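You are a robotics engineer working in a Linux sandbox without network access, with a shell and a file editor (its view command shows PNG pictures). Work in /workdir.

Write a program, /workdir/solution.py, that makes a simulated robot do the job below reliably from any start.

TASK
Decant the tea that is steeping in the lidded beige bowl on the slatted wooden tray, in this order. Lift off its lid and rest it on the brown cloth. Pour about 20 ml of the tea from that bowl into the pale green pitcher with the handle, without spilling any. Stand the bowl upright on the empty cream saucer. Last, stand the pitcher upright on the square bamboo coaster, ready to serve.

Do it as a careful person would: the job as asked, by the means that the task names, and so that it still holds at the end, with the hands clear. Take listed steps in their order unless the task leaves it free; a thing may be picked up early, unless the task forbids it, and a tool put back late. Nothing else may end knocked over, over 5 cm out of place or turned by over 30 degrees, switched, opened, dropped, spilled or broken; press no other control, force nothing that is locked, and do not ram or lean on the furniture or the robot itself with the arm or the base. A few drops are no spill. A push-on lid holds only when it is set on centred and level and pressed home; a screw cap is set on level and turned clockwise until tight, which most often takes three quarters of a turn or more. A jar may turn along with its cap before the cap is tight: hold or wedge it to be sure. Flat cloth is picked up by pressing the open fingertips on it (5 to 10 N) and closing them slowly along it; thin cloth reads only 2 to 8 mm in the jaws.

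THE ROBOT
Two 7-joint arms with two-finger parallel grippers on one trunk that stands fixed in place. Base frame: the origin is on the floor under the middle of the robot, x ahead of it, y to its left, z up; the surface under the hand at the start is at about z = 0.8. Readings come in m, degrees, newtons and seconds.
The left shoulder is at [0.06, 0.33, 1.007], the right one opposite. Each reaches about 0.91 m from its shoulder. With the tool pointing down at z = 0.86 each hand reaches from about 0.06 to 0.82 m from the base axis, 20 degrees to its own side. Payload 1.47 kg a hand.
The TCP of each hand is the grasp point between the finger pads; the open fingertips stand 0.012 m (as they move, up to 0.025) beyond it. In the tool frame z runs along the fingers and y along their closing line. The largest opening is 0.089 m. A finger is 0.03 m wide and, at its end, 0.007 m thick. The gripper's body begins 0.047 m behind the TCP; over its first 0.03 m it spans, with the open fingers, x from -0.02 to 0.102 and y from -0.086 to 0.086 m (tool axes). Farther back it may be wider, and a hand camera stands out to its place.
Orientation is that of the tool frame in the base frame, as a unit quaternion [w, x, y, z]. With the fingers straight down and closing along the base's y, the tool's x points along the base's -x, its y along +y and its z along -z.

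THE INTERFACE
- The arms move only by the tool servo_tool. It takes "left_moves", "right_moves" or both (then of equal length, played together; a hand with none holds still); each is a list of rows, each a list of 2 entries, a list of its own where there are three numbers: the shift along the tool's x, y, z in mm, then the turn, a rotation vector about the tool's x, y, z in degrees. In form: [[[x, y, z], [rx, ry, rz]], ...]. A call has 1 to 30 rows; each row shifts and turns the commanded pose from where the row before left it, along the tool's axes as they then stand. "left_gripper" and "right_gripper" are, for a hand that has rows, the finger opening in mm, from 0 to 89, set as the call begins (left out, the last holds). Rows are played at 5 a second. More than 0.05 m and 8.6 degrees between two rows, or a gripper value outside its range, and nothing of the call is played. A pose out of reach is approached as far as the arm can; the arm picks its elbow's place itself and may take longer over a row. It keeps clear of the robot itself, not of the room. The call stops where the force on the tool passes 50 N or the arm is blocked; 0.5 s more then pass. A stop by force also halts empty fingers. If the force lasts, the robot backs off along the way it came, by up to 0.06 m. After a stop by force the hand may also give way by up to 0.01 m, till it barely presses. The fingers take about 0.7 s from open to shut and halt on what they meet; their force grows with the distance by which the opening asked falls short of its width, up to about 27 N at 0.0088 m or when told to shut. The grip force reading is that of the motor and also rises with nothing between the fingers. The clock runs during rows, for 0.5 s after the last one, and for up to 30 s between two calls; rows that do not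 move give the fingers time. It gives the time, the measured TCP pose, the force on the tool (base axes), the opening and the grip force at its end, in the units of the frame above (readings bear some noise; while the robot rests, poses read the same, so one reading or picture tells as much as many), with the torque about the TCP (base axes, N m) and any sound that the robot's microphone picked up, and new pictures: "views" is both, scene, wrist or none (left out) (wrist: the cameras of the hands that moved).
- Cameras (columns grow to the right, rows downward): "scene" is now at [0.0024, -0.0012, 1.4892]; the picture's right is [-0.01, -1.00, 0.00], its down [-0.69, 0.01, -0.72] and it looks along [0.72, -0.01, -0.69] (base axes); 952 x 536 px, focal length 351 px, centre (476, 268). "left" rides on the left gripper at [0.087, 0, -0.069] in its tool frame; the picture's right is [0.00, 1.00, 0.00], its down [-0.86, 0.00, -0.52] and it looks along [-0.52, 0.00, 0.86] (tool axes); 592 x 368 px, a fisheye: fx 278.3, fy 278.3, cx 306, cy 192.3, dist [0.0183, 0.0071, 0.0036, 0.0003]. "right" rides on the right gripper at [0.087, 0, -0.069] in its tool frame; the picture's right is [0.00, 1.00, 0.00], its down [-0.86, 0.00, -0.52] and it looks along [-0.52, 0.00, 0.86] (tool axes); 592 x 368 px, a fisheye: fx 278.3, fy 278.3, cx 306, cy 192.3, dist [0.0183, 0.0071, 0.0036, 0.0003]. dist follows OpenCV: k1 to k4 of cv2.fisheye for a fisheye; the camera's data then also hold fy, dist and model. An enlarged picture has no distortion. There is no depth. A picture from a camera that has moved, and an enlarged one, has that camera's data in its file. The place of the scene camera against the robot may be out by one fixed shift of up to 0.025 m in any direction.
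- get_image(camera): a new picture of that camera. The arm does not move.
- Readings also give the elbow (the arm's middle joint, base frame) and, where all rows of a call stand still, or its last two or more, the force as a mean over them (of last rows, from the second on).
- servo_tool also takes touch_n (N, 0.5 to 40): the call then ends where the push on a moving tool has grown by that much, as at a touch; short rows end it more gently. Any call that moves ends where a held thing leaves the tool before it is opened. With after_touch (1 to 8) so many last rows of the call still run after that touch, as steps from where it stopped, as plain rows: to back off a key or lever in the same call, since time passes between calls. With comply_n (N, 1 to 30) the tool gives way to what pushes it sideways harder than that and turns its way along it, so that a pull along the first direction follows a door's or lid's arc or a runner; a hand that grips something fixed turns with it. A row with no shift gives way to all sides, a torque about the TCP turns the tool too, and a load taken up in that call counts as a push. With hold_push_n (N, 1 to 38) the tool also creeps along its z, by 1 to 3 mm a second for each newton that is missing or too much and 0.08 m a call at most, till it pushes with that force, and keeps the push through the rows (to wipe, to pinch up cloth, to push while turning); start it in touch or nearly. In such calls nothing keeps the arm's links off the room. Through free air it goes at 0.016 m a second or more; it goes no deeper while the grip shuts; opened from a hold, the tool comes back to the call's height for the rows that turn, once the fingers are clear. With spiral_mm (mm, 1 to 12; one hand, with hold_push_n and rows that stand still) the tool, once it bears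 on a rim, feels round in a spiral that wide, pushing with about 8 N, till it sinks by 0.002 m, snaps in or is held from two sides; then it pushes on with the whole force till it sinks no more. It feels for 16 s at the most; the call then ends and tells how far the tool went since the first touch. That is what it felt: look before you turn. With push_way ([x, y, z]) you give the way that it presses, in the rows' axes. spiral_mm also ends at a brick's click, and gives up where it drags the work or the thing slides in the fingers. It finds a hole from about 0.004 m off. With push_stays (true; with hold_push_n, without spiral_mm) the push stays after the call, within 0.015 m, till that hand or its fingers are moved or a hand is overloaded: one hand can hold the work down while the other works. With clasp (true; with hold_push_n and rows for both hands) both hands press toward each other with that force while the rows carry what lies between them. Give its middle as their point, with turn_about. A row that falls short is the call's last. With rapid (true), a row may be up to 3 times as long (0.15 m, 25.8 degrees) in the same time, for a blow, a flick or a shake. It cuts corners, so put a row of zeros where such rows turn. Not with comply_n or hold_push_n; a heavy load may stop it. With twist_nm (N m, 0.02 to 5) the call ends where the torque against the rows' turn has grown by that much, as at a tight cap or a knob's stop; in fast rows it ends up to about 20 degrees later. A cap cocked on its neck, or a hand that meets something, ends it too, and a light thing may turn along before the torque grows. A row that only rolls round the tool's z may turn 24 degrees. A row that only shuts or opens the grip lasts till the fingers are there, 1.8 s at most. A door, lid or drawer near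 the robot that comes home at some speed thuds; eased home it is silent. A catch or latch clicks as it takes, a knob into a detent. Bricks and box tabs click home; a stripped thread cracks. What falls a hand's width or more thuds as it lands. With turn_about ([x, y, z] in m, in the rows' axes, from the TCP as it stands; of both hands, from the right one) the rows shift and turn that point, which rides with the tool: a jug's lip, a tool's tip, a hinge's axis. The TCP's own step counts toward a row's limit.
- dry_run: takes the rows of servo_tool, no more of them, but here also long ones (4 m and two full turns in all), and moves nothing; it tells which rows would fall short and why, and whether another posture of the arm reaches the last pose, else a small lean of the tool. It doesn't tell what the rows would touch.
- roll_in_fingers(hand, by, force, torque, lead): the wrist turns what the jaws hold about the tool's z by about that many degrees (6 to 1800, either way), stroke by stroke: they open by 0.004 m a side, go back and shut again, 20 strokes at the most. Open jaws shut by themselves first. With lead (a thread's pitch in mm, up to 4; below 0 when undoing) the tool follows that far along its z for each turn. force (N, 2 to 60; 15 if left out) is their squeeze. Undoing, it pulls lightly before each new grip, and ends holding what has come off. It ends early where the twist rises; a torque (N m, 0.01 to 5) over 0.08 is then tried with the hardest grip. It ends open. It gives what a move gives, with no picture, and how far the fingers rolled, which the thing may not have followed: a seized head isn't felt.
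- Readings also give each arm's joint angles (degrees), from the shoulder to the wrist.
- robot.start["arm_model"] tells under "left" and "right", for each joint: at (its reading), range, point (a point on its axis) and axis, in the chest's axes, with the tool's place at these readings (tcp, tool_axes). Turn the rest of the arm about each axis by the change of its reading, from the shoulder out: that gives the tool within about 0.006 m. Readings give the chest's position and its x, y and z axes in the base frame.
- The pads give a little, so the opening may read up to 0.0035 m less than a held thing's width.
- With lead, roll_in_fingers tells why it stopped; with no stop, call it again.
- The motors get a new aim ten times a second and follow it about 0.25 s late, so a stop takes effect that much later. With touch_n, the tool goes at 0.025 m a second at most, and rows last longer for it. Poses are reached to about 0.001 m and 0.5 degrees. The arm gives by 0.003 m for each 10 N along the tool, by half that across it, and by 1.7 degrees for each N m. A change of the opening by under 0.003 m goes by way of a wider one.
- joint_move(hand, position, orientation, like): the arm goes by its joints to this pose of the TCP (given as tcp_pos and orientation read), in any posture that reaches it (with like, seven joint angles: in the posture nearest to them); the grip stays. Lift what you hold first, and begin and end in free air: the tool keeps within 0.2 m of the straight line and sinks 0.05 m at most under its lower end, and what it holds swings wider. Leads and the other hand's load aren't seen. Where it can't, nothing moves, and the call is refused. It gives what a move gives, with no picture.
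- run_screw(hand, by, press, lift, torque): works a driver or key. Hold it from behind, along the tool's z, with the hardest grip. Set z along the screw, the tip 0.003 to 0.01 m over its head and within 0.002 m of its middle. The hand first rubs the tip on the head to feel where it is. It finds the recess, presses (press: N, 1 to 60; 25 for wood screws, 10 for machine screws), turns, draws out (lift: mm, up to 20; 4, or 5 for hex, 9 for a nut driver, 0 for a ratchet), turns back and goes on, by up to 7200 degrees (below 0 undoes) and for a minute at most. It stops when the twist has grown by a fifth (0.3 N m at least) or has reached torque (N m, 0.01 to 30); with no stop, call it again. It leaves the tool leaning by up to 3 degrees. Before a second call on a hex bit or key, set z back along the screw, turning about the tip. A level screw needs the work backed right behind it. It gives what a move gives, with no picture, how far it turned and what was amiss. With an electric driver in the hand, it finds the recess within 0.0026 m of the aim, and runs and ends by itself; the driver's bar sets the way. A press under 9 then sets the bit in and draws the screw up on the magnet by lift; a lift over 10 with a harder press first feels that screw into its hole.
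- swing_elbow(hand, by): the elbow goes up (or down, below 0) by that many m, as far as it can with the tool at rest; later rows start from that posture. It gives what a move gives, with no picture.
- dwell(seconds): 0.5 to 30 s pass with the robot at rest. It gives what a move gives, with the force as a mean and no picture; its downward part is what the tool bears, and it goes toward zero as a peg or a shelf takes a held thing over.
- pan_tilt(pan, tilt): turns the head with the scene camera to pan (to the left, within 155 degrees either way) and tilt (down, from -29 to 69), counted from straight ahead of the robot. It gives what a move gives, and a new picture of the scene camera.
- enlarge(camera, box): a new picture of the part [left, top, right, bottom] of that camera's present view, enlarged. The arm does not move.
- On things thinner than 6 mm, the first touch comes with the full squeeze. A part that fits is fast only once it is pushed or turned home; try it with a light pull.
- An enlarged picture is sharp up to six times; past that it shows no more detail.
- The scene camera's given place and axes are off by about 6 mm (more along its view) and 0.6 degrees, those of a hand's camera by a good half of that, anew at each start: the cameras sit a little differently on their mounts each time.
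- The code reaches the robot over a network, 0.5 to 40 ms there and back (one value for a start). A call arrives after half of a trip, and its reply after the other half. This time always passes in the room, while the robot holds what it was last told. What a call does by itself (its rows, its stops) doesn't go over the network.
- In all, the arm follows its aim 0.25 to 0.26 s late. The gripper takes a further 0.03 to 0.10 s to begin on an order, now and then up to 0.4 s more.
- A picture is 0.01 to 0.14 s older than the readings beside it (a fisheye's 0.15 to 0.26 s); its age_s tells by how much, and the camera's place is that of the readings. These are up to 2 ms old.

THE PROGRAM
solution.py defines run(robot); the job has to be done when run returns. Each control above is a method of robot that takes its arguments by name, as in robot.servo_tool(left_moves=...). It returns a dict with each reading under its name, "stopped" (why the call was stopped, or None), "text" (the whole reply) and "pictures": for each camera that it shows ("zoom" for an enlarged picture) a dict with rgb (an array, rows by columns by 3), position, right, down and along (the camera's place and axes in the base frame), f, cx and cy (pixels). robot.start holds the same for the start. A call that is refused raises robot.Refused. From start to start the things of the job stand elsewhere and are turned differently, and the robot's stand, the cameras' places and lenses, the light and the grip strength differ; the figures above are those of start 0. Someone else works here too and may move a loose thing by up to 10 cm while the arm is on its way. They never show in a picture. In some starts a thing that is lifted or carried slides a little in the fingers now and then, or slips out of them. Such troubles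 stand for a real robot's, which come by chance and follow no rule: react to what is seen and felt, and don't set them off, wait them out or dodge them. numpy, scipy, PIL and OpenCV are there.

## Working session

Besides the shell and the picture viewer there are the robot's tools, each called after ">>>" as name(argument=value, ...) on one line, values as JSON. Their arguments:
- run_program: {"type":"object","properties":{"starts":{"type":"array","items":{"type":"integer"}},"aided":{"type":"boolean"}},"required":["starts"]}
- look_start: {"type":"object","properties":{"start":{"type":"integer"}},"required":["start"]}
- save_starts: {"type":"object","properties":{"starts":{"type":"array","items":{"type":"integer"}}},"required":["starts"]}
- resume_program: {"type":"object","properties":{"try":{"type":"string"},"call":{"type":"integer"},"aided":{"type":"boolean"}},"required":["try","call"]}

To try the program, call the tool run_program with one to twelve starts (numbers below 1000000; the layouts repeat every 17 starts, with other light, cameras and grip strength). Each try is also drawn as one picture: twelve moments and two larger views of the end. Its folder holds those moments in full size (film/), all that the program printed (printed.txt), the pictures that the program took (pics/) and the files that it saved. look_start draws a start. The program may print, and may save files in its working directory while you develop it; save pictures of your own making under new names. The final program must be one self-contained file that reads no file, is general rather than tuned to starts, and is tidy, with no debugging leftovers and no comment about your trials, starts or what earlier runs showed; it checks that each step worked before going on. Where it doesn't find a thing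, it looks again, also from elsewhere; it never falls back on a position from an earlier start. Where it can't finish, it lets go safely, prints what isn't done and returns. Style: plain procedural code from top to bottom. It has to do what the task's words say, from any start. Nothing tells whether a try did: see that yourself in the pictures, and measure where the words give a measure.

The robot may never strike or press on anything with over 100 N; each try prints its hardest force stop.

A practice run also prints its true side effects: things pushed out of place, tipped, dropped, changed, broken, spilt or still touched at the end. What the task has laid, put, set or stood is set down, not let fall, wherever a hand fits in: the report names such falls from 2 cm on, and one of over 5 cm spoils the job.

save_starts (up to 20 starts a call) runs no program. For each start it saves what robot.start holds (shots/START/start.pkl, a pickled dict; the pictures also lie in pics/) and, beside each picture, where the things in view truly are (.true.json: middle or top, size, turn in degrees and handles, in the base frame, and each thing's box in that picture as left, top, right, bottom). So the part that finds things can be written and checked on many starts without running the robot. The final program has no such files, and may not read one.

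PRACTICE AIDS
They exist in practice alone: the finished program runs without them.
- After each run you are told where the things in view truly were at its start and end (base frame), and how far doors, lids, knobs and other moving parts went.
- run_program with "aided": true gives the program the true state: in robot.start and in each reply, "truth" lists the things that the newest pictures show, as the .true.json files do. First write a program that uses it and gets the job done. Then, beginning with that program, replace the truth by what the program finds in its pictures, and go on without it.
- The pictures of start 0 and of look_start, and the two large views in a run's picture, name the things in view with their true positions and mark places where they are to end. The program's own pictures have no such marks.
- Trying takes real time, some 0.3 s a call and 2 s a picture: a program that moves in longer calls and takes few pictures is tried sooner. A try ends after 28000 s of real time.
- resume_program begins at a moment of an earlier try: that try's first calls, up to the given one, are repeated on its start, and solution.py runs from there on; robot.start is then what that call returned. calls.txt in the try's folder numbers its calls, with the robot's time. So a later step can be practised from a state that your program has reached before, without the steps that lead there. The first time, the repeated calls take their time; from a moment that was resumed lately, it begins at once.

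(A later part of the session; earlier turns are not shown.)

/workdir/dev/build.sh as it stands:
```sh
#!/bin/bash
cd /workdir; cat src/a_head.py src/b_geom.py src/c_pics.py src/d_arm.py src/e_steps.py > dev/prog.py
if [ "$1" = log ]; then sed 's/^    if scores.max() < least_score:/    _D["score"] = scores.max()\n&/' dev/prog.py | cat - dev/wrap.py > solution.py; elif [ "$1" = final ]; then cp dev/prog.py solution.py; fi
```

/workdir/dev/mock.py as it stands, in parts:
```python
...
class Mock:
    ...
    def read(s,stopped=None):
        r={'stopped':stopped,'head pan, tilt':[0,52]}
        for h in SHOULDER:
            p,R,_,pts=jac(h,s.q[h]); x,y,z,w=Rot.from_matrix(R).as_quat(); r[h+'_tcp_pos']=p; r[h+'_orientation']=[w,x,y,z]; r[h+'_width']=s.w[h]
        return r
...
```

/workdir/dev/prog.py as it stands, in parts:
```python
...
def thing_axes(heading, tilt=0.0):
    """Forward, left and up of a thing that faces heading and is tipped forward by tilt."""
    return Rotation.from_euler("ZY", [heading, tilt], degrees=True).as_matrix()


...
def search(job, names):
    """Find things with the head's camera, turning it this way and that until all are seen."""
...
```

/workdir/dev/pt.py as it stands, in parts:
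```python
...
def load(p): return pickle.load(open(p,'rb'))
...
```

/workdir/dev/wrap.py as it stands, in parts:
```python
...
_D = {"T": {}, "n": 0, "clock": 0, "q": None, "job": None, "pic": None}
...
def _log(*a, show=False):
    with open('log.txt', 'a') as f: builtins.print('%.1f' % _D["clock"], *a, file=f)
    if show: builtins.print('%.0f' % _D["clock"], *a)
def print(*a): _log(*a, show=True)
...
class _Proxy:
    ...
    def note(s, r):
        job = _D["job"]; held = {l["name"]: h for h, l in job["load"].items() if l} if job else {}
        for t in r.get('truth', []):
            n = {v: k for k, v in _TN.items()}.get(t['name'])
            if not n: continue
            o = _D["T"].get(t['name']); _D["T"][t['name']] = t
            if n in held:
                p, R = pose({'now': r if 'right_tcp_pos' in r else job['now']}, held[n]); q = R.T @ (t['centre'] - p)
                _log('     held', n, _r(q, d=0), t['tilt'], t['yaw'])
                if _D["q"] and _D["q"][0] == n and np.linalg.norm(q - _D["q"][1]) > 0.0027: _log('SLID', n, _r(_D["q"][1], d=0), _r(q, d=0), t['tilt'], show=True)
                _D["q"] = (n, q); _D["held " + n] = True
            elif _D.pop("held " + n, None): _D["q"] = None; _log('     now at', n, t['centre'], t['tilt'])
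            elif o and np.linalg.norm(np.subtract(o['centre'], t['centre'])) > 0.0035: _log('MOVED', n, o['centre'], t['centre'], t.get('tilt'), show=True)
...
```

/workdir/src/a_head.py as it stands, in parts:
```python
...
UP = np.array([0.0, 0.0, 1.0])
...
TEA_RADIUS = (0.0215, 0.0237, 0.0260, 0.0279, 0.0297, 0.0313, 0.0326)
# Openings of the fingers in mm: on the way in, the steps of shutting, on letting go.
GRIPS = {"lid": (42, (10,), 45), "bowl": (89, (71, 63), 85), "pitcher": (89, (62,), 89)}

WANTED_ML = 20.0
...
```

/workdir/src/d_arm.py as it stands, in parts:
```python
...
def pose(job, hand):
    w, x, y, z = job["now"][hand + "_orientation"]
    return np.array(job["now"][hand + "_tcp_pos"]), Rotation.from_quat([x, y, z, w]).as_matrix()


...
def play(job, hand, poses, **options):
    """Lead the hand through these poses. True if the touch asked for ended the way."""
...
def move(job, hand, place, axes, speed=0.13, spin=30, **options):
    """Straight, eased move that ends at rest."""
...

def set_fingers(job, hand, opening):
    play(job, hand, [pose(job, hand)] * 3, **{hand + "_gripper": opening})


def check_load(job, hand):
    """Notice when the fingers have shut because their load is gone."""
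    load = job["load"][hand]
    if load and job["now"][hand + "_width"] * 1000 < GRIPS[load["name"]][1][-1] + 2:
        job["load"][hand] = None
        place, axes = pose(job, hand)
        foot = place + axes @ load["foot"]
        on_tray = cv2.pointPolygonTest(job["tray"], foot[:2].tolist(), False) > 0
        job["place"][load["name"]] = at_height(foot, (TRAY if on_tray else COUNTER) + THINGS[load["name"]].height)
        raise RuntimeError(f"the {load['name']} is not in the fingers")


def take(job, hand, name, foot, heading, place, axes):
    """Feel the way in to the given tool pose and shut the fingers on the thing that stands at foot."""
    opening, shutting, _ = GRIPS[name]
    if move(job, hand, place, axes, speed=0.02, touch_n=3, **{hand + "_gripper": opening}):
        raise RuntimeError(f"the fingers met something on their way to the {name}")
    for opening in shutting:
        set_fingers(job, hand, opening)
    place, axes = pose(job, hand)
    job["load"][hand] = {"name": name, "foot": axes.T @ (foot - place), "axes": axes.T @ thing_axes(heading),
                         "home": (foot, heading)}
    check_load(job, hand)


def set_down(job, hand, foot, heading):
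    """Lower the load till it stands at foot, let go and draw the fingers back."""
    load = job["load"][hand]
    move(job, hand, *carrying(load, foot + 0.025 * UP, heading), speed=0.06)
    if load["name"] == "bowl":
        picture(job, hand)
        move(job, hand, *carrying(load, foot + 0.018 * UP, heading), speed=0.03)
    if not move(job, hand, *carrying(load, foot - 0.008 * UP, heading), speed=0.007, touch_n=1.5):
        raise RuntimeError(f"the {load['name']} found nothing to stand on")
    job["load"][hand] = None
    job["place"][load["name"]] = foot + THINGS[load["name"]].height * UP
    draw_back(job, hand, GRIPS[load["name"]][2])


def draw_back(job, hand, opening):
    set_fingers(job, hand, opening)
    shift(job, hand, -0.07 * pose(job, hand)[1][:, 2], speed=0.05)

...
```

```bash
cd /workdir; cut -c1-190 runs/020_start43/log.txt | awk '$1>68 && $1<125' | grep -v picture; for s in 37 39 41 44; do echo == $s; grep -E "held|pour_tea|stand_bowl|stand_pi" runs/020_start$s/log.txt | grep -v "picture\|=====" | awk '/held/{if($0!~/lid/){gsub(/\.0/,"");printf "[%s %s%s%s t%s] ",$1,$4,$5,$6,$7}} !/held/{for(i=1;i<=NF;i++) if($i~/^0\.0[0-9][0-9]/ && $i!=w){w=$i; printf "w%s/%s ",w,$(i+1)}}'; echo; done
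```

```text
72.7 pour_tea/lift_bowl/take r [720.0, -238.7, 878.5] [-20.0, 42.0, 15.0, 92.0, 70.0, 59.0, -126.0] [-0.2, 0.2, 1.5] 0.0889 0.1  
74.5 pour_tea/lift_bowl/take/set_fingers r [720.0, -238.8, 878.5] [-20.0, 42.0, 15.0, 92.0, 70.0, 59.0, -126.0] [0.6, 0.8, -0.4] 0.0742 11.6  
75.9 pour_tea/lift_bowl/take/set_fingers r [720.0, -238.8, 878.6] [-20.0, 42.0, 15.0, 92.0, 70.0, 59.0, -126.0] [0.0, 0.3, 1.0] 0.0742 27.2  
79.0 pour_tea/lift_bowl/shift r [719.6, -239.4, 966.1] [-20.0, 33.0, 15.0, 91.0, 68.0, 62.0, -116.0] [-0.1, -0.4, -1.5] 0.0705 27.7  
79.0      held bowl [9.0, 0.0, 14.0] 3 -91.0
79.0      held bowl [9.0, 0.0, 14.0] 3 -91.0
79.0    follow True [-17.1, -0.5, 26.0] tilt 2.0 side 0.8 err [0.5, 1.1, -1.3]
83.4 pour_tea r [410.2, -429.8, 962.3] [-46.0, 9.0, -1.0, 124.0, 48.0, 99.0, -145.0] [0.1, 0.3, -1.4] 0.0705 27.0  
83.4      held bowl [10.0, -1.0, 13.0] 1 -80.0
84.7 pour_tea r [410.2, -429.8, 962.1] [-46.0, 9.0, -1.0, 124.0, 48.0, 99.0, -145.0] [0.1, -0.2, -2.5] 0.0705 27.3  
84.7      held bowl [10.0, -1.0, 13.0] 1 -80.0
84.7      held bowl [10.0, -1.0, 13.0] 1 -80.0
84.7    follow True [-17.6, -0.1, 26.1] tilt 0.3 side 0.5 err [0.9, 1.3, -2.2]
84.7    tea 34.75
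87.4 pour_tea/sight r [407.5, -436.7, 950.5] [-42.0, -5.0, 3.0, 130.0, 36.0, 81.0, -135.0] [0.3, 0.2, -1.4] 0.0705 27.2  
87.4      held bowl [9.0, -1.0, 13.0] 26 -77.0
87.4      held bowl [9.0, -1.0, 13.0] 26 -77.0
87.4    follow True [-17.3, -0.5, 26.1] tilt 26.4 side 0.9 err [0.8, 0.9, -2.4]
87.4    find pitcher [421.4, -287.7, 873.0] score 0.98 err [-2.1, -0.2]
89.5 pour_tea/sight r [411.0, -363.6, 925.5] [-35.0, -12.0, 9.0, 140.0, 38.0, 70.0, -130.0] [0.5, -0.3, -1.5] 0.0705 27.4  
89.5      held bowl [9.0, -1.0, 14.0] 32 -75.0
89.5      held bowl [9.0, -1.0, 14.0] 32 -75.0
89.5    follow True [-17.3, -0.3, 26.3] tilt 32.0 side 0.9 err [1.1, 0.6, -2.2]
89.5    find pitcher [422.7, -287.5, 873.0] score 0.99 err [-0.9, 0.0]
92.8 pour_tea/tip_bowl r [413.8, -362.1, 926.0] [-34.0, -17.0, 14.0, 142.0, 31.0, 64.0, -120.0] [0.0, -0.2, -1.5] 0.0705 27.0  
92.8      held bowl [10.0, -1.0, 13.0] 43 -72.0
92.8      held bowl [10.0, -1.0, 13.0] 43 -72.0
92.8    follow True [-17.4, 0.1, 26.2] tilt 42.7 side 0.5 err [0.9, -0.2, -2.5]
95.0 pour_tea/tip_bowl r [413.6, -358.3, 926.8] [-33.0, -19.0, 17.0, 142.0, 27.0, 61.0, -114.0] [-0.2, -0.3, -1.3] 0.0705 27.1  
95.0      held bowl [10.0, 0.0, 13.0] 50 -69.0
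95.0      held bowl [10.0, 0.0, 13.0] 50 -69.0
95.0    follow True [-17.0, -0.1, 26.4] tilt 49.5 side 0.3 err [0.3, -0.2, -2.4]
98.9 pour_tea/tip_bowl r [412.8, -357.8, 927.8] [-33.0, -20.0, 19.0, 143.0, 24.0, 60.0, -111.0] [0.1, 0.5, -1.4] 0.0705 27.1  
98.9      held bowl [10.0, 0.0, 13.0] 53 -68.0
98.9      held bowl [10.0, 0.0, 13.0] 53 -68.0
98.9    follow True [-17.1, -0.1, 26.1] tilt 52.7 side 0.6 err [0.6, -0.4, -2.8]
101.7 pour_tea/tip_bowl r [413.5, -364.9, 927.5] [-34.0, -12.0, 8.0, 140.0, 38.0, 70.0, -128.0] [-0.1, -0.5, -2.0] 0.0705 27.3  
101.7      held bowl [10.0, 0.0, 14.0] 32 -75.0
104.8 pour_tea r [402.5, -435.2, 961.8] [-43.0, 10.0, -5.0, 123.0, 46.0, 101.0, -146.0] [0.5, 0.0, -1.1] 0.0705 26.7  
104.8      held bowl [10.0, -1.0, 13.0] 1 -79.0
106.1 pour_tea r [402.5, -435.1, 961.8] [-43.0, 10.0, -5.0, 123.0, 46.0, 101.0, -146.0] [-0.1, -0.1, -0.4] 0.0705 26.9  
106.1      held bowl [10.0, -1.0, 13.0] 1 -79.0
106.1      held bowl [10.0, -1.0, 13.0] 1 -79.0
106.1    follow True [-17.4, -0.6, 26.0] tilt 0.3 side 0.5 err [0.5, 1.1, -2.3]
106.1    tea 15.75
106.1 Poured 19 ml.
106.1 ===== stand_bowl
110.6 stand_bowl r [727.1, -338.0, 964.0] [-23.0, 32.0, 7.0, 93.0, 75.0, 64.0, -120.0] [0.0, -1.0, -0.7] 0.0666 17.1  
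110.6      held bowl [16.0, 1.0, 14.0] 1 -101.0
110.6 SLID bowl [10.0, -1.0, 13.0] [16.0, 1.0, 14.0] 1
113.1 stand_bowl/sight r [733.6, -325.3, 968.6] [-8.0, 30.0, -2.0, 84.0, 43.0, 59.0, -90.0] [1.1, -0.4, -1.0] 0.0666 16.4  
113.1      held bowl [16.0, 0.0, 14.0] 31 -98.0
113.1      held bowl [16.0, 0.0, 14.0] 31 -98.0
113.1    follow True [-11.6, 0.5, 26.9] tilt 30.9 side -0.3 err [0.7, 0.2, -2.8]
113.1    find saucer [804.5, -202.3, 863.0] score 1.00 err [-1.5, -0.3]
116.0 stand_bowl r [794.2, -220.4, 957.6] [-14.0, 42.0, 14.0, 80.0, 74.0, 52.0, -113.0] [-0.3, -0.2, -1.3] 0.064 2.9  
116.0      held bowl [19.0, 0.0, 15.0] 2 -101.0
116.0 SLID bowl [16.0, 0.0, 14.0] [19.0, 0.0, 15.0] 2
116.0 stand_bowl: the bowl is not in the fingers
116.0 ===== let_go
117.6 let_go/draw_back/set_fingers r [794.2, -220.3, 957.5] [-14.0, 42.0, 14.0, 80.0, 74.0, 52.0, -113.0] [0.0, -0.8, 0.0] 0.0886 0.1  
117.6      now at bowl [0.798, -0.208, 0.884] 56
120.3 let_go/draw_back/shift r [761.8, -276.2, 983.6] [-20.0, 35.0, 13.0, 87.0, 74.0, 58.0, -114.0] [0.5, -0.2, 1.0] 0.0886 0.0  
122.0 let_go/park/rise/shift r [762.0, -277.2, 1030.3] [-20.0, 32.0, 13.0, 85.0, 72.0, 60.0, -108.0] [-0.3, -0.1, 0.2] 0.0886 0.1  
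124.6 let_go/park/travel r [470.3, -379.8, 1219.8] [-9.0, -42.0, -1.0, 131.0, 8.0, 46.0, -13.0] [-0.1, -1.0, -0.1] 0.0886 0.1  
== 37
w0.0452/0.0 w0.0888/0.0 w0.0741/9.2 w0.0734/18.3 [79.1 [5,0,13] t1] [79.1 [5,0,13] t1] [82.5 [5,0,13] t0] [83.8 [6,-1,13] t0] [83.8 [6,-1,13] t0] [86.4 [6,-1,12] t26] [86.4 [6,-1,12] t26] [88.6 [5,0,13] t32] [88.6 [5,0,13] t32] [91.8 [6,0,13] t44] [91.8 [6,0,13] t44] [93.8 [11,-1,15] t50] [93.8 [11,-1,15] t50] [97.4 [10,-1,16] t52] [97.4 [10,-1,16] t52] [100.2 [11,0,15] t32] [103.1 [11,0,15] t1] [104.4 [11,0,15] t1] [104.4 [11,0,15] t1] [108.7 [10,0,15] t1] w0.0677/11.8 [111 [14,0,16] t30] [111 [14,0,16] t30] [114 [15,0,16] t1] [116.2 [14,0,16] t1] [116.2 [14,0,16] t1] [118 [14,0,17] t0] [121.2 [14,-1,16] t0] w0.085/0.0 w0.0886/0.0 w0.0759/20.2 [146.1 [-15,1,22] t0] [150.2 [-15,0,22] t0] [150.2 [-15,0,22] t0] [152.2 [-15,0,22] t1] [157.1 [-15,1,22] t0] w0.0886/0.0 
== 39
w0.0452/0.0 w0.0889/0.0 w0.0742/9.1 [76.9 [5,0,13] t0] [76.9 [5,0,13] t0] [81 [5,0,13] t0] [82.3 [4,0,13] t0] [82.3 [4,0,13] t0] [85 [5,0,12] t26] [85 [5,0,12] t26] [87.3 [5,0,13] t33] [87.3 [5,0,13] t33] [90.6 [4,1,12] t43] [90.6 [4,1,12] t43] [92.8 [4,0,13] t50] [92.8 [4,0,13] t50] [96.7 [4,0,12] t52] [96.7 [4,0,12] t52] [99.5 [4,0,13] t32] [102.4 [5,0,13] t1] [103.8 [4,0,13] t1] [103.8 [4,0,13] t1] w0.0725/27.3 [107.6 [7,0,14] t2] [109.9 [7,0,13] t32] [109.9 [7,0,13] t32] [112.7 [7,0,13] t0] [115 [7,0,13] t1] [115 [7,0,13] t1] [116.9 [7,0,14] t1] [120.7 [7,0,14] t0] w0.0858/0.1 w0.0882/0.1 w0.0752/28.5 [145.3 [-13,0,24] t0] w0.0743/27.5 [149.5 [-13,0,27] t1] [149.5 [-13,0,27] t1] w0.0736/28.0 [151.7 [-12,2,29] t2] [155.9 [-13,2,29] t2] w0.0886/0.0 
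== 41
w0.0451/0.1 w0.0888/0.0 w0.0742/9.3 [78.6 [4,1,15] t0] [78.6 [4,1,15] t0] w0.0725/27.3 [82.6 [7,0,15] t3] [83.9 [7,-1,15] t3] [83.9 [7,-1,15] t3] [86.5 [7,0,15] t26] [86.5 [7,0,15] t26] [88.2 [7,0,14] t26] [88.2 [7,0,14] t26] [90.4 [8,0,15] t32] [90.4 [8,0,15] t32] [93.7 [7,-1,15] t44] [93.7 [7,-1,15] t44] [95.6 [7,-1,15] t50] [95.6 [7,-1,15] t50] [99.7 [7,0,15] t53] [99.7 [7,0,15] t53] [102.5 [7,0,15] t34] [105.6 [8,0,15] t2] [106.9 [8,0,15] t2] [106.9 [8,0,15] t2] w0.0697/16.7 [111.7 [11,0,16] t2] w0.0659/6.4 [114 [17,0,17] t32] [114 [17,0,17] t32] [116.8 [17,0,18] t1] [119.1 [17,0,18] t1] [119.1 [17,0,18] t1] [120.9 [17,0,18] t1] [123.8 [17,0,18] t1] w0.0844/0.0 w0.0885/0.1 w0.076/27.9 [148.1 [-15,1,22] t0] [151 [-14,1,23] t0] [151 [-14,1,23] t0] [152.7 [-15,0,22] t0] [152.7 [-15,0,22] t0] [154.7 [-15,1,22] t0] [159.7 [-15,1,23] t0] w0.0891/0.0 
== 44
w0.045/0.0 w0.0887/0.2 w0.0742/11.0 w0.0733/24.3 [76 [6,0,12] t1] [76 [6,0,12] t1] w0.0726/23.7 [79.7 [6,0,14] t0] [81 [6,0,14] t0] [81 [6,0,14] t0] w0.0723/22.4 [83.6 [8,-1,14] t26] [83.6 [8,-1,14] t26] [85.8 [7,0,14] t32] [85.8 [7,0,14] t32] w0.0683/20.4 [89.6 [13,-1,16] t43] [89.6 [13,-1,16] t43] [91.8 [13,-1,17] t49] [91.8 [13,-1,17] t49] [95.9 [13,0,17] t52] [95.9 [13,0,17] t52] [98.7 [12,-1,16] t32] [102 [13,-1,17] t1] [103.3 [13,-1,16] t1] [103.3 [13,-1,16] t1] [107.7 [13,0,17] t1] [110.2 [12,0,16] t30] [110.2 [12,0,16] t30] [113.2 [13,0,17] t1] [115.5 [13,0,16] t1] [115.5 [13,0,16] t1] [117.4 [13,0,16] t1] [120.8 [13,0,16] t0] w0.0847/0.1 w0.0886/0.0 w0.0757/27.6 [145.5 [-13,0,24] t0] w0.0745/28.2 [149.4 [-12,1,28] t1] [149.4 [-12,1,28] t1] [151.7 [-12,0,28] t1] [156.1 [-13,0,28] t1] w0.0887/0.2 
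```

```bash
cd /workdir; for s in 36 37 38 41 44; do echo == $s; grep -E "stand_bowl/set_down|now at bowl|find saucer|MOVED|stand_bowl/sight r" -A1 runs/020_start$s/log.txt | grep -v "picture\|^--" | tail -n 15 | sed -E 's/\[[-0-9., ]{35,}\]//' | cut -c1-140; done
```

```text
== 36
115.2 stand_bowl/sight r [694.1, -279.2, 970.2]  [0.1, 0.3, -0.7] 0.0722 22.3  
115.2      held bowl [7.0, 0.0, 13.0] 30 -94.0
115.2    find saucer [753.3, -153.2, 863.0] score 1.00 err [-2.7, -0.2]
118.2 stand_bowl r [747.3, -169.2, 966.3]  [-0.1, 0.0, -0.9] 0.0722 23.2  
120.5 stand_bowl/set_down r [747.4, -167.9, 907.0]  [0.9, -0.1, -1.2] 0.0722 22.7  
120.5      held bowl [7.0, -1.0, 13.0] 1 -97.0
120.5    follow True [-19.4, -2.5, 26.1] tilt 0.3 side 1.7 err [-0.1, 1.3, -1.3]
122.4 stand_bowl/set_down r [748.2, -168.5, 900.6]  [0.8, 0.3, -1.9] 0.0722 22.9  
122.4      held bowl [7.0, -1.0, 13.0] 1 -97.0
126.3 stand_bowl/set_down r [746.8, -169.1, 882.7]  [0.3, -0.1, -0.1] 0.0722 22.7  stopped in row 17 (right hand): the force on the tool cha
126.3      held bowl [7.0, 0.0, 14.0] 1 -97.0
127.7 stand_bowl/set_down/draw_back/set_fingers r [746.9, -169.0, 883.1]  [0.6, 0.9, 2.7] 0.0846 0.0  
127.7      now at bowl [0.751, -0.155, 0.883] 0
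130.4 stand_bowl/set_down/draw_back/shift r [719.2, -225.8, 911.4]  [-0.4, -0.3, 0.1] 0.0846 0.0  
132.0 stand_bowl/sight r [725.0, -211.7, 927.4]  [0.4, 0.2, -0.3] 0.0846 0.0  
== 37
111.0 stand_bowl/sight r [695.2, -282.1, 967.8]  [-0.1, -0.2, -1.2] 0.0677 11.8  
111.0      held bowl [14.0, 0.0, 16.0] 30 -94.0
111.0    find saucer [755.0, -153.5, 863.0] score 1.00 err [-1.0, -0.5]
114.0 stand_bowl r [746.1, -172.8, 958.6]  [0.6, -0.5, -0.9] 0.0677 11.8  
116.2 stand_bowl/set_down r [746.2, -173.5, 900.9]  [-0.4, 0.0, -1.7] 0.0677 11.3  
116.2      held bowl [14.0, 0.0, 16.0] 1 -97.0
116.2    follow True [-12.4, -1.3, 28.3] tilt 0.5 side 1.0 err [-0.2, 1.1, -1.3]
118.0 stand_bowl/set_down r [746.1, -172.7, 894.1]  [0.1, -0.2, -1.5] 0.0677 11.2  
118.0      held bowl [14.0, 0.0, 17.0] 0 -96.0
121.2 stand_bowl/set_down r [747.0, -173.4, 882.1]  [1.2, -0.2, 0.0] 0.0677 11.3  stopped in row 13 (right hand): the force on the tool chan
121.2      held bowl [14.0, -1.0, 16.0] 0 -96.0
122.5 stand_bowl/set_down/draw_back/set_fingers r [747.3, -173.3, 882.5]  [0.7, 0.6, 1.4] 0.085 0.0  
122.5      now at bowl [0.755, -0.155, 0.882] 0
125.5 stand_bowl/set_down/draw_back/shift r [718.2, -231.6, 909.0]  [0.4, -0.3, -0.2] 0.085 0.1  
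127.2 stand_bowl/sight r [725.8, -211.0, 928.5]  [0.0, 0.4, 0.2] 0.085 0.1  
== 38
113.4 stand_bowl/sight r [690.8, -320.1, 970.6]  [-0.8, -0.2, 0.2] 0.0745 25.9  
113.4      held bowl [5.0, 1.0, 14.0] 30 -97.0
113.4    find saucer [754.0, -202.9, 863.0] score 1.00 err [-2.0, 0.1]
116.2 stand_bowl r [746.8, -216.7, 968.9]  [0.0, 0.5, -1.8] 0.0745 26.2  
118.5 stand_bowl/set_down r [746.8, -215.1, 909.9]  [-0.3, -0.2, -1.2] 0.0745 26.6  
118.5      held bowl [4.0, 0.0, 14.0] 1 -101.0
118.5    follow True [-22.4, -0.1, 25.9] tilt 0.3 side -0.5 err [-0.4, 0.5, -1.3]
120.3 stand_bowl/set_down r [746.3, -216.1, 902.8]  [0.2, 0.8, -2.1] 0.0745 26.8  
120.3      held bowl [4.0, 1.0, 14.0] 0 -100.0
124.3 stand_bowl/set_down r [747.2, -215.4, 883.8]  [0.6, -0.1, -0.6] 0.074 25.8  stopped in row 17 (right hand): the force on the tool chan
124.3      held bowl [4.0, 1.0, 14.0] 0 -101.0
125.7 stand_bowl/set_down/draw_back/set_fingers r [747.2, -215.4, 883.8]  [-0.8, 0.5, 0.1] 0.0845 0.0  
125.7      now at bowl [0.755, -0.203, 0.882] 0
128.6 stand_bowl/set_down/draw_back/shift r [715.1, -271.4, 912.7]  [0.3, -0.8, 0.6] 0.0845 0.1  
130.1 stand_bowl/sight r [722.0, -258.7, 929.5]  [-0.1, 0.2, -0.6] 0.0845 0.0  
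== 41
114.0 stand_bowl/sight r [690.7, -280.6, 971.3]  [0.2, -1.1, -0.6] 0.0659 6.4  
114.0      held bowl [17.0, 0.0, 17.0] 32 -92.0
114.0    find saucer [754.0, -153.5, 863.0] score 0.88 err [-2.0, -0.5]
116.8 stand_bowl r [745.0, -175.4, 957.3]  [-0.1, -0.4, -0.6] 0.0659 5.8  
119.1 stand_bowl/set_down r [744.1, -175.2, 898.6]  [-0.5, -0.1, -1.5] 0.0659 6.5  
119.1      held bowl [17.0, 0.0, 18.0] 1 -95.0
119.1    follow True [-10.3, -0.8, 28.9] tilt 0.3 side -0.4 err [-0.6, 1.4, -1.1]
120.9 stand_bowl/set_down r [744.7, -174.8, 891.4]  [-0.5, -0.8, -0.7] 0.0659 6.3  
120.9      held bowl [17.0, 0.0, 18.0] 1 -96.0
123.8 stand_bowl/set_down r [744.5, -175.4, 881.4]  [0.8, 0.3, -0.1] 0.0659 6.7  stopped in row 12 (right hand): the force on the tool chang
123.8      held bowl [17.0, 0.0, 18.0] 1 -96.0
125.1 stand_bowl/set_down/draw_back/set_fingers r [745.1, -174.8, 882.6]  [0.9, 0.7, 2.8] 0.0844 0.0  
125.1      now at bowl [0.753, -0.157, 0.882] 0
127.8 stand_bowl/set_down/draw_back/shift r [716.6, -233.7, 906.2]  [0.2, 0.0, 0.0] 0.0844 0.0  
129.5 stand_bowl/sight r [725.7, -212.4, 928.9]  [0.5, 0.3, -0.5] 0.0844 0.0  
== 44
110.2      held bowl [12.0, 0.0, 16.0] 30 -99.0
110.2    find saucer [753.8, -203.4, 863.0] score 1.00 err [-2.2, -0.4]
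113.2 stand_bowl r [743.8, -223.2, 960.6]  [-0.1, 0.3, -0.7] 0.0683 16.0  
115.5 stand_bowl/set_down r [744.6, -222.5, 902.5]  [-0.8, 0.0, -1.9] 0.0683 17.5  
115.5      held bowl [13.0, 0.0, 16.0] 1 -102.0
115.5    follow True [-13.2, -1.9, 29.0] tilt 0.4 side 1.0 err [-0.2, 1.7, -1.4]
117.4 stand_bowl/set_down r [743.4, -222.0, 896.3]  [0.4, -0.1, -1.0] 0.0683 16.0  
117.4      held bowl [13.0, 0.0, 16.0] 1 -102.0
120.8 stand_bowl/set_down r [744.0, -222.5, 882.5]  [0.4, 0.9, 0.7] 0.0683 17.0  stopped in row 14 (right hand): the force on the tool chang
120.8      held bowl [13.0, 0.0, 16.0] 0 -102.0
122.1 stand_bowl/set_down/draw_back/set_fingers r [743.4, -223.5, 883.0]  [0.4, 0.8, 2.0] 0.0847 0.1  
122.1      now at bowl [0.752, -0.204, 0.883] 0
122.1 MOVED saucer [0.756, -0.203, 0.857] [0.752, -0.202, 0.857] 0
124.8 stand_bowl/set_down/draw_back/shift r [711.5, -278.3, 911.1]  [0.2, 0.2, -0.7] 0.0847 0.1  
126.5 stand_bowl/sight r [721.5, -260.1, 927.4]  [-0.3, 0.0, -0.3] 0.0847 0.2  
```

```bash
cd /workdir; for s in 36 37 38 39 41 42 43 44; do echo -n "$s: "; grep -E "held lid" runs/020_start$s/log.txt | awk '{gsub(/\.0/,"");printf "%s%s%s t%s ",$4,$5,$6,$7}'; grep -E "mount|tea [0-9]" runs/020_start$s/log.txt | cut -d' ' -f2- | tr -s ' ' | tr '\n' ';'; echo; done; cat > dev/stat.py <<'E'
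# summary over logs: scores, errors, joint extremes
import sys,re,glob,ast,collections,numpy as np
S=collections.defaultdict(list); J=[]
for d in sys.argv[1:]:
  for f in glob.glob('/workdir/runs/'+d+'*/log.txt'):
    cam=''; tag=f.split('_start')[1][:-8]
    for l in open(f):
        if ' picture ' in l: w=l.split(); cam=w[3].split('/')[0]+':'+w[-1][0]
        m=re.search(r'find (\w+) (None|\[.*?\]) score ([\d.]+) err (.*)',l)
        if m:
            e=ast.literal_eval(m[4]); S[m[1]+' '+cam].append((m[2]!='None',float(m[3]),np.hypot(*e) if e else 0,tag))
        m=re.search(r'^\S+ (\S+) [lr] \[.*?\] (\[.*?\])',l)
        if m: J.append((ast.literal_eval(m[2]),m[1],tag))
for k,v in sorted(S.items()):
    ok=[x for x in v if x[0]]; no=[x for x in v if not x[0]]
    print('%-26s n %3d'%(k,len(ok)),('min %.2f (%s) maxerr %.1f (%s)'%(*min((x[1],x[3]) for x in ok),*max((x[2],x[3]) for x in ok))) if ok else '','| missed',len(no),sorted([(x[1],x[3]) for x in no])[-3:])
A=np.array([j[0] for j in J]); print('joints',A.min(0),A.max(0),'J4',J[A[:,3].argmax()][1:],'J6',J[A[:,5].argmin()][1:])
E
python3 dev/stat.py 020
```

```text
36: [-21,0,24] t1 [-22,-1,24] t1 [-22,-1,24] t1 [-21,-1,24] t1 [-21,0,24] t1  mount [-2.2, -3.3, -1.4] [-0.19, -0.29, -1.12] err [0.0, 0.8]; tea 35.0; tea 16.0;
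37: [-21,0,24] t0 [-21,-1,24] t3 [-21,-1,24] t3 [-21,-1,25] t3 [-21,-1,24] t3  mount [2.3, -0.8, -0.8] [-0.15, 0.12, -0.27] err [0.3, 0.2]; tea 35.25; tea 16.5;
38: [-21,-1,25] t1 [-20,0,25] t2 [-20,0,25] t2 [-20,-1,25] t1 [-20,0,25] t1  mount [-1.2, 1.2, 4.6] [0.09, 0.32, -1.18] err [-0.2, 0.7]; tea 34.75; tea 12.75;
39: [-21,-1,25] t1 [-21,0,25] t3 [-22,-1,25] t3 [-21,0,26] t3 [-21,0,25] t3  mount [-2.3, -1.1, 5.6] [-0.93, 0.18, -0.06] err [-0.4, 0.0]; tea 35.25; tea 14.25;
41: [-21,-1,24] t7 [-21,-1,24] t7 [-21,-1,24] t7 [-21,-1,24] t7 [-21,-1,24] t7  mount [2.1, -3.0, 0.9] [0.12, 0.29, -1.36] err [0.1, 0.5]; tea 34.5; tea 15.75;
42: [-20,0,23] t1 [-21,0,24] t2 [-21,0,24] t2 [-21,-1,24] t2 [-21,0,24] t1  mount [1.7, -1.6, -1.8] [0.05, 0.24, -1.03] err [0.4, -0.9]; tea 34.75; tea 15.0;
43: [-22,-1,26] t2 [-23,-1,26] t3 [-23,-1,26] t3 [-22,-1,26] t2 [-22,0,26] t2  mount [-1.4, 0.2, 1.0] [0.01, -0.23, -1.09] err [0.5, -0.9]; tea 34.75; tea 15.75;
44: [-21,0,24] t0 [-21,2,24] t7 [-21,2,24] t7 [-21,2,23] t11 [-21,2,22] t10  mount [0.9, -2.5, 0.7] [0.27, 0.24, -1.27] err [-0.2, 0.5]; tea 35.0; tea 16.5;
bowl look_round:r          n  36 min 0.93 (37) maxerr 5.5 (38) | missed 0 []
bowl look_round:s          n   8 min 0.98 (38) maxerr 44.1 (41) | missed 0 []
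bowl pour_tea:r            n  16 min 0.90 (44) maxerr 1.4 (36) | missed 0 []
bowl rest_lid:r            n   8 min 0.96 (38) maxerr 2.5 (43) | missed 0 []
bowl stand_bowl:r          n   7 min 0.98 (37) maxerr 1.2 (36) | missed 3 [(0.54, '43'), (0.56, '43'), (0.58, '43')]
bowl stand_bowl:s          n   0  | missed 12 [(0.67, '43'), (0.68, '43'), (0.68, '43')]
cloth look_round:s         n   8 min 0.87 (39) maxerr 43.0 (41) | missed 0 []
cloth rest_lid:r           n   8 min 0.89 (38) maxerr 3.4 (43) | missed 0 []
coaster look_round:s       n   8 min 0.82 (37) maxerr 31.9 (37) | missed 0 []
coaster stand_pitcher:r    n   8 min 0.64 (36) maxerr 1.6 (39) | missed 0 []
cup pour_tea:r             n   8 min 0.72 (39) maxerr 0.0 (44) | missed 8 [(0.35, '42'), (0.38, '36'), (0.38, '39')]
lid rest_lid:r             n   8 min 0.59 (37) maxerr 1.4 (43) | missed 0 []
pitcher look_round:s       n   8 min 0.71 (39) maxerr 26.6 (41) | missed 0 []
pitcher pour_tea:r         n  17 min 0.85 (44) maxerr 2.6 (36) | missed 0 []
pitcher stand_pitcher:r    n  21 min 0.60 (37) maxerr 2.4 (42) | missed 0 []
saucer look_round:s        n   8 min 0.60 (39) maxerr 47.6 (41) | missed 0 []
saucer pour_tea:r          n   8 min 0.81 (36) maxerr 2.6 (36) | missed 0 []
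saucer stand_bowl:r        n   8 min 0.88 (41) maxerr 2.7 (36) | missed 0 []
joints [ -46.  -62.  -34.   76.  -58.    3. -146.] [ 74.  53.  50. 171.  91. 101.  88.] J4 ('stand_pitcher/set_down', '39') J6 ('rest_lid/take', '37')
```

```bash
cd /workdir; python3 - <<'E'
def sub(f,a,b,n=1):
    s=open(f).read(); assert s.count(a)>=1,(f,a); open(f,'w').write(s.replace(a,b))
f='src/a_head.py'
sub(f,'''# Openings of the fingers in mm: on the way in, the steps of shutting, on letting go.
GRIPS = {"lid": (42, (10,), 45), "bowl": (89, (71, 63), 85), "pitcher": (89, (62,), 89)}
''','''# Openings of the fingers in mm: on the way in, the steps of shutting, on a good hold, on letting go.
Grip = namedtuple("Grip", "before shutting holding after")
GRIPS = {
    "lid": Grip(42, (10,), 20.5, 45),
    "bowl": Grip(89, (71, 45), 74.0, 85),
    "pitcher": Grip(89, (55,), 75.5, 89),
}
''')
f='src/d_arm.py'
sub(f,'GRIPS[load["name"]][1][-1] + 2','GRIPS[load["name"]].shutting[-1] + 2')
sub(f,'''def set_fingers(job, hand, opening):
    play(job, hand, [pose(job, hand)] * 3, **{hand + "_gripper": opening})
''','''def opening(job, hand):
    return job["now"][hand + "_width"] * 1000


def set_fingers(job, hand, width, lift=0.0):
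    place, axes = pose(job, hand)
    play(job, hand, [(place + lift * UP, axes)] * 3, **{hand + "_gripper": float(width)})
''')
sub(f,'job["now"][hand + "_width"] * 1000 < GRIPS','opening(job, hand) < GRIPS')
sub(f,'''    opening, shutting, _ = GRIPS[name]
    if move(job, hand, place, axes, speed=0.02, touch_n=3, **{hand + "_gripper": opening}):
        raise RuntimeError(f"the fingers met something on their way to the {name}")
    for opening in shutting:
        set_fingers(job, hand, opening)
    place, axes = pose(job, hand)
    job["load"][hand] = {"name": name, "foot": axes.T @ (foot - place), "axes": axes.T @ thing_axes(heading),
                         "home": (foot, heading)}
    check_load(job, hand)
''','''    grip = GRIPS[name]
    if move(job, hand, place, axes, speed=0.02, touch_n=3, **{hand + "_gripper": grip.before}):
        raise RuntimeError(f"the fingers met something on their way to the {name}")
    for width in grip.shutting:
        set_fingers(job, hand, width)
    if abs(opening(job, hand) - grip.holding) > 5:
        raise RuntimeError(f"the fingers have no good hold of the {name}")
    place, axes = pose(job, hand)
    job["load"][hand] = {"name": name, "foot": axes.T @ (foot - place), "axes": axes.T @ thing_axes(heading),
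                         "home": (foot, heading)}
''')
sub(f,'foot - 0.008 * UP, heading), speed=0.007','foot - 0.012 * UP, heading), speed=0.007')
sub(f,'''    draw_back(job, hand, GRIPS[load["name"]][2])


def draw_back(job, hand, opening):
    set_fingers(job, hand, opening)
''','''    grip = GRIPS[load["name"]]
    for width in np.arange(opening(job, hand) + 2, grip.holding + 6, 3.5):  # lets it sink gently if it rode up
        set_fingers(job, hand, width, 0.001)
    draw_back(job, hand, grip.after)


def draw_back(job, hand, width):
    set_fingers(job, hand, width, 0.001)
''')
f='dev/wrap.py'
sub(f,"            if not n: continue\n","""            if not n:
                o = _D.setdefault('O', {}).setdefault(t['name'], [])
                if all(np.linalg.norm(np.subtract(c, t['centre'])) > 0.005 for c in o):
                    if len(o) > (t['name'] in ('tea cup',)): _log('OTHER', t['name'], o[-1], t['centre'])
                    o.append(t['centre'])
                continue
""")
E
dev/build.sh log
```

```text
(no output)
```

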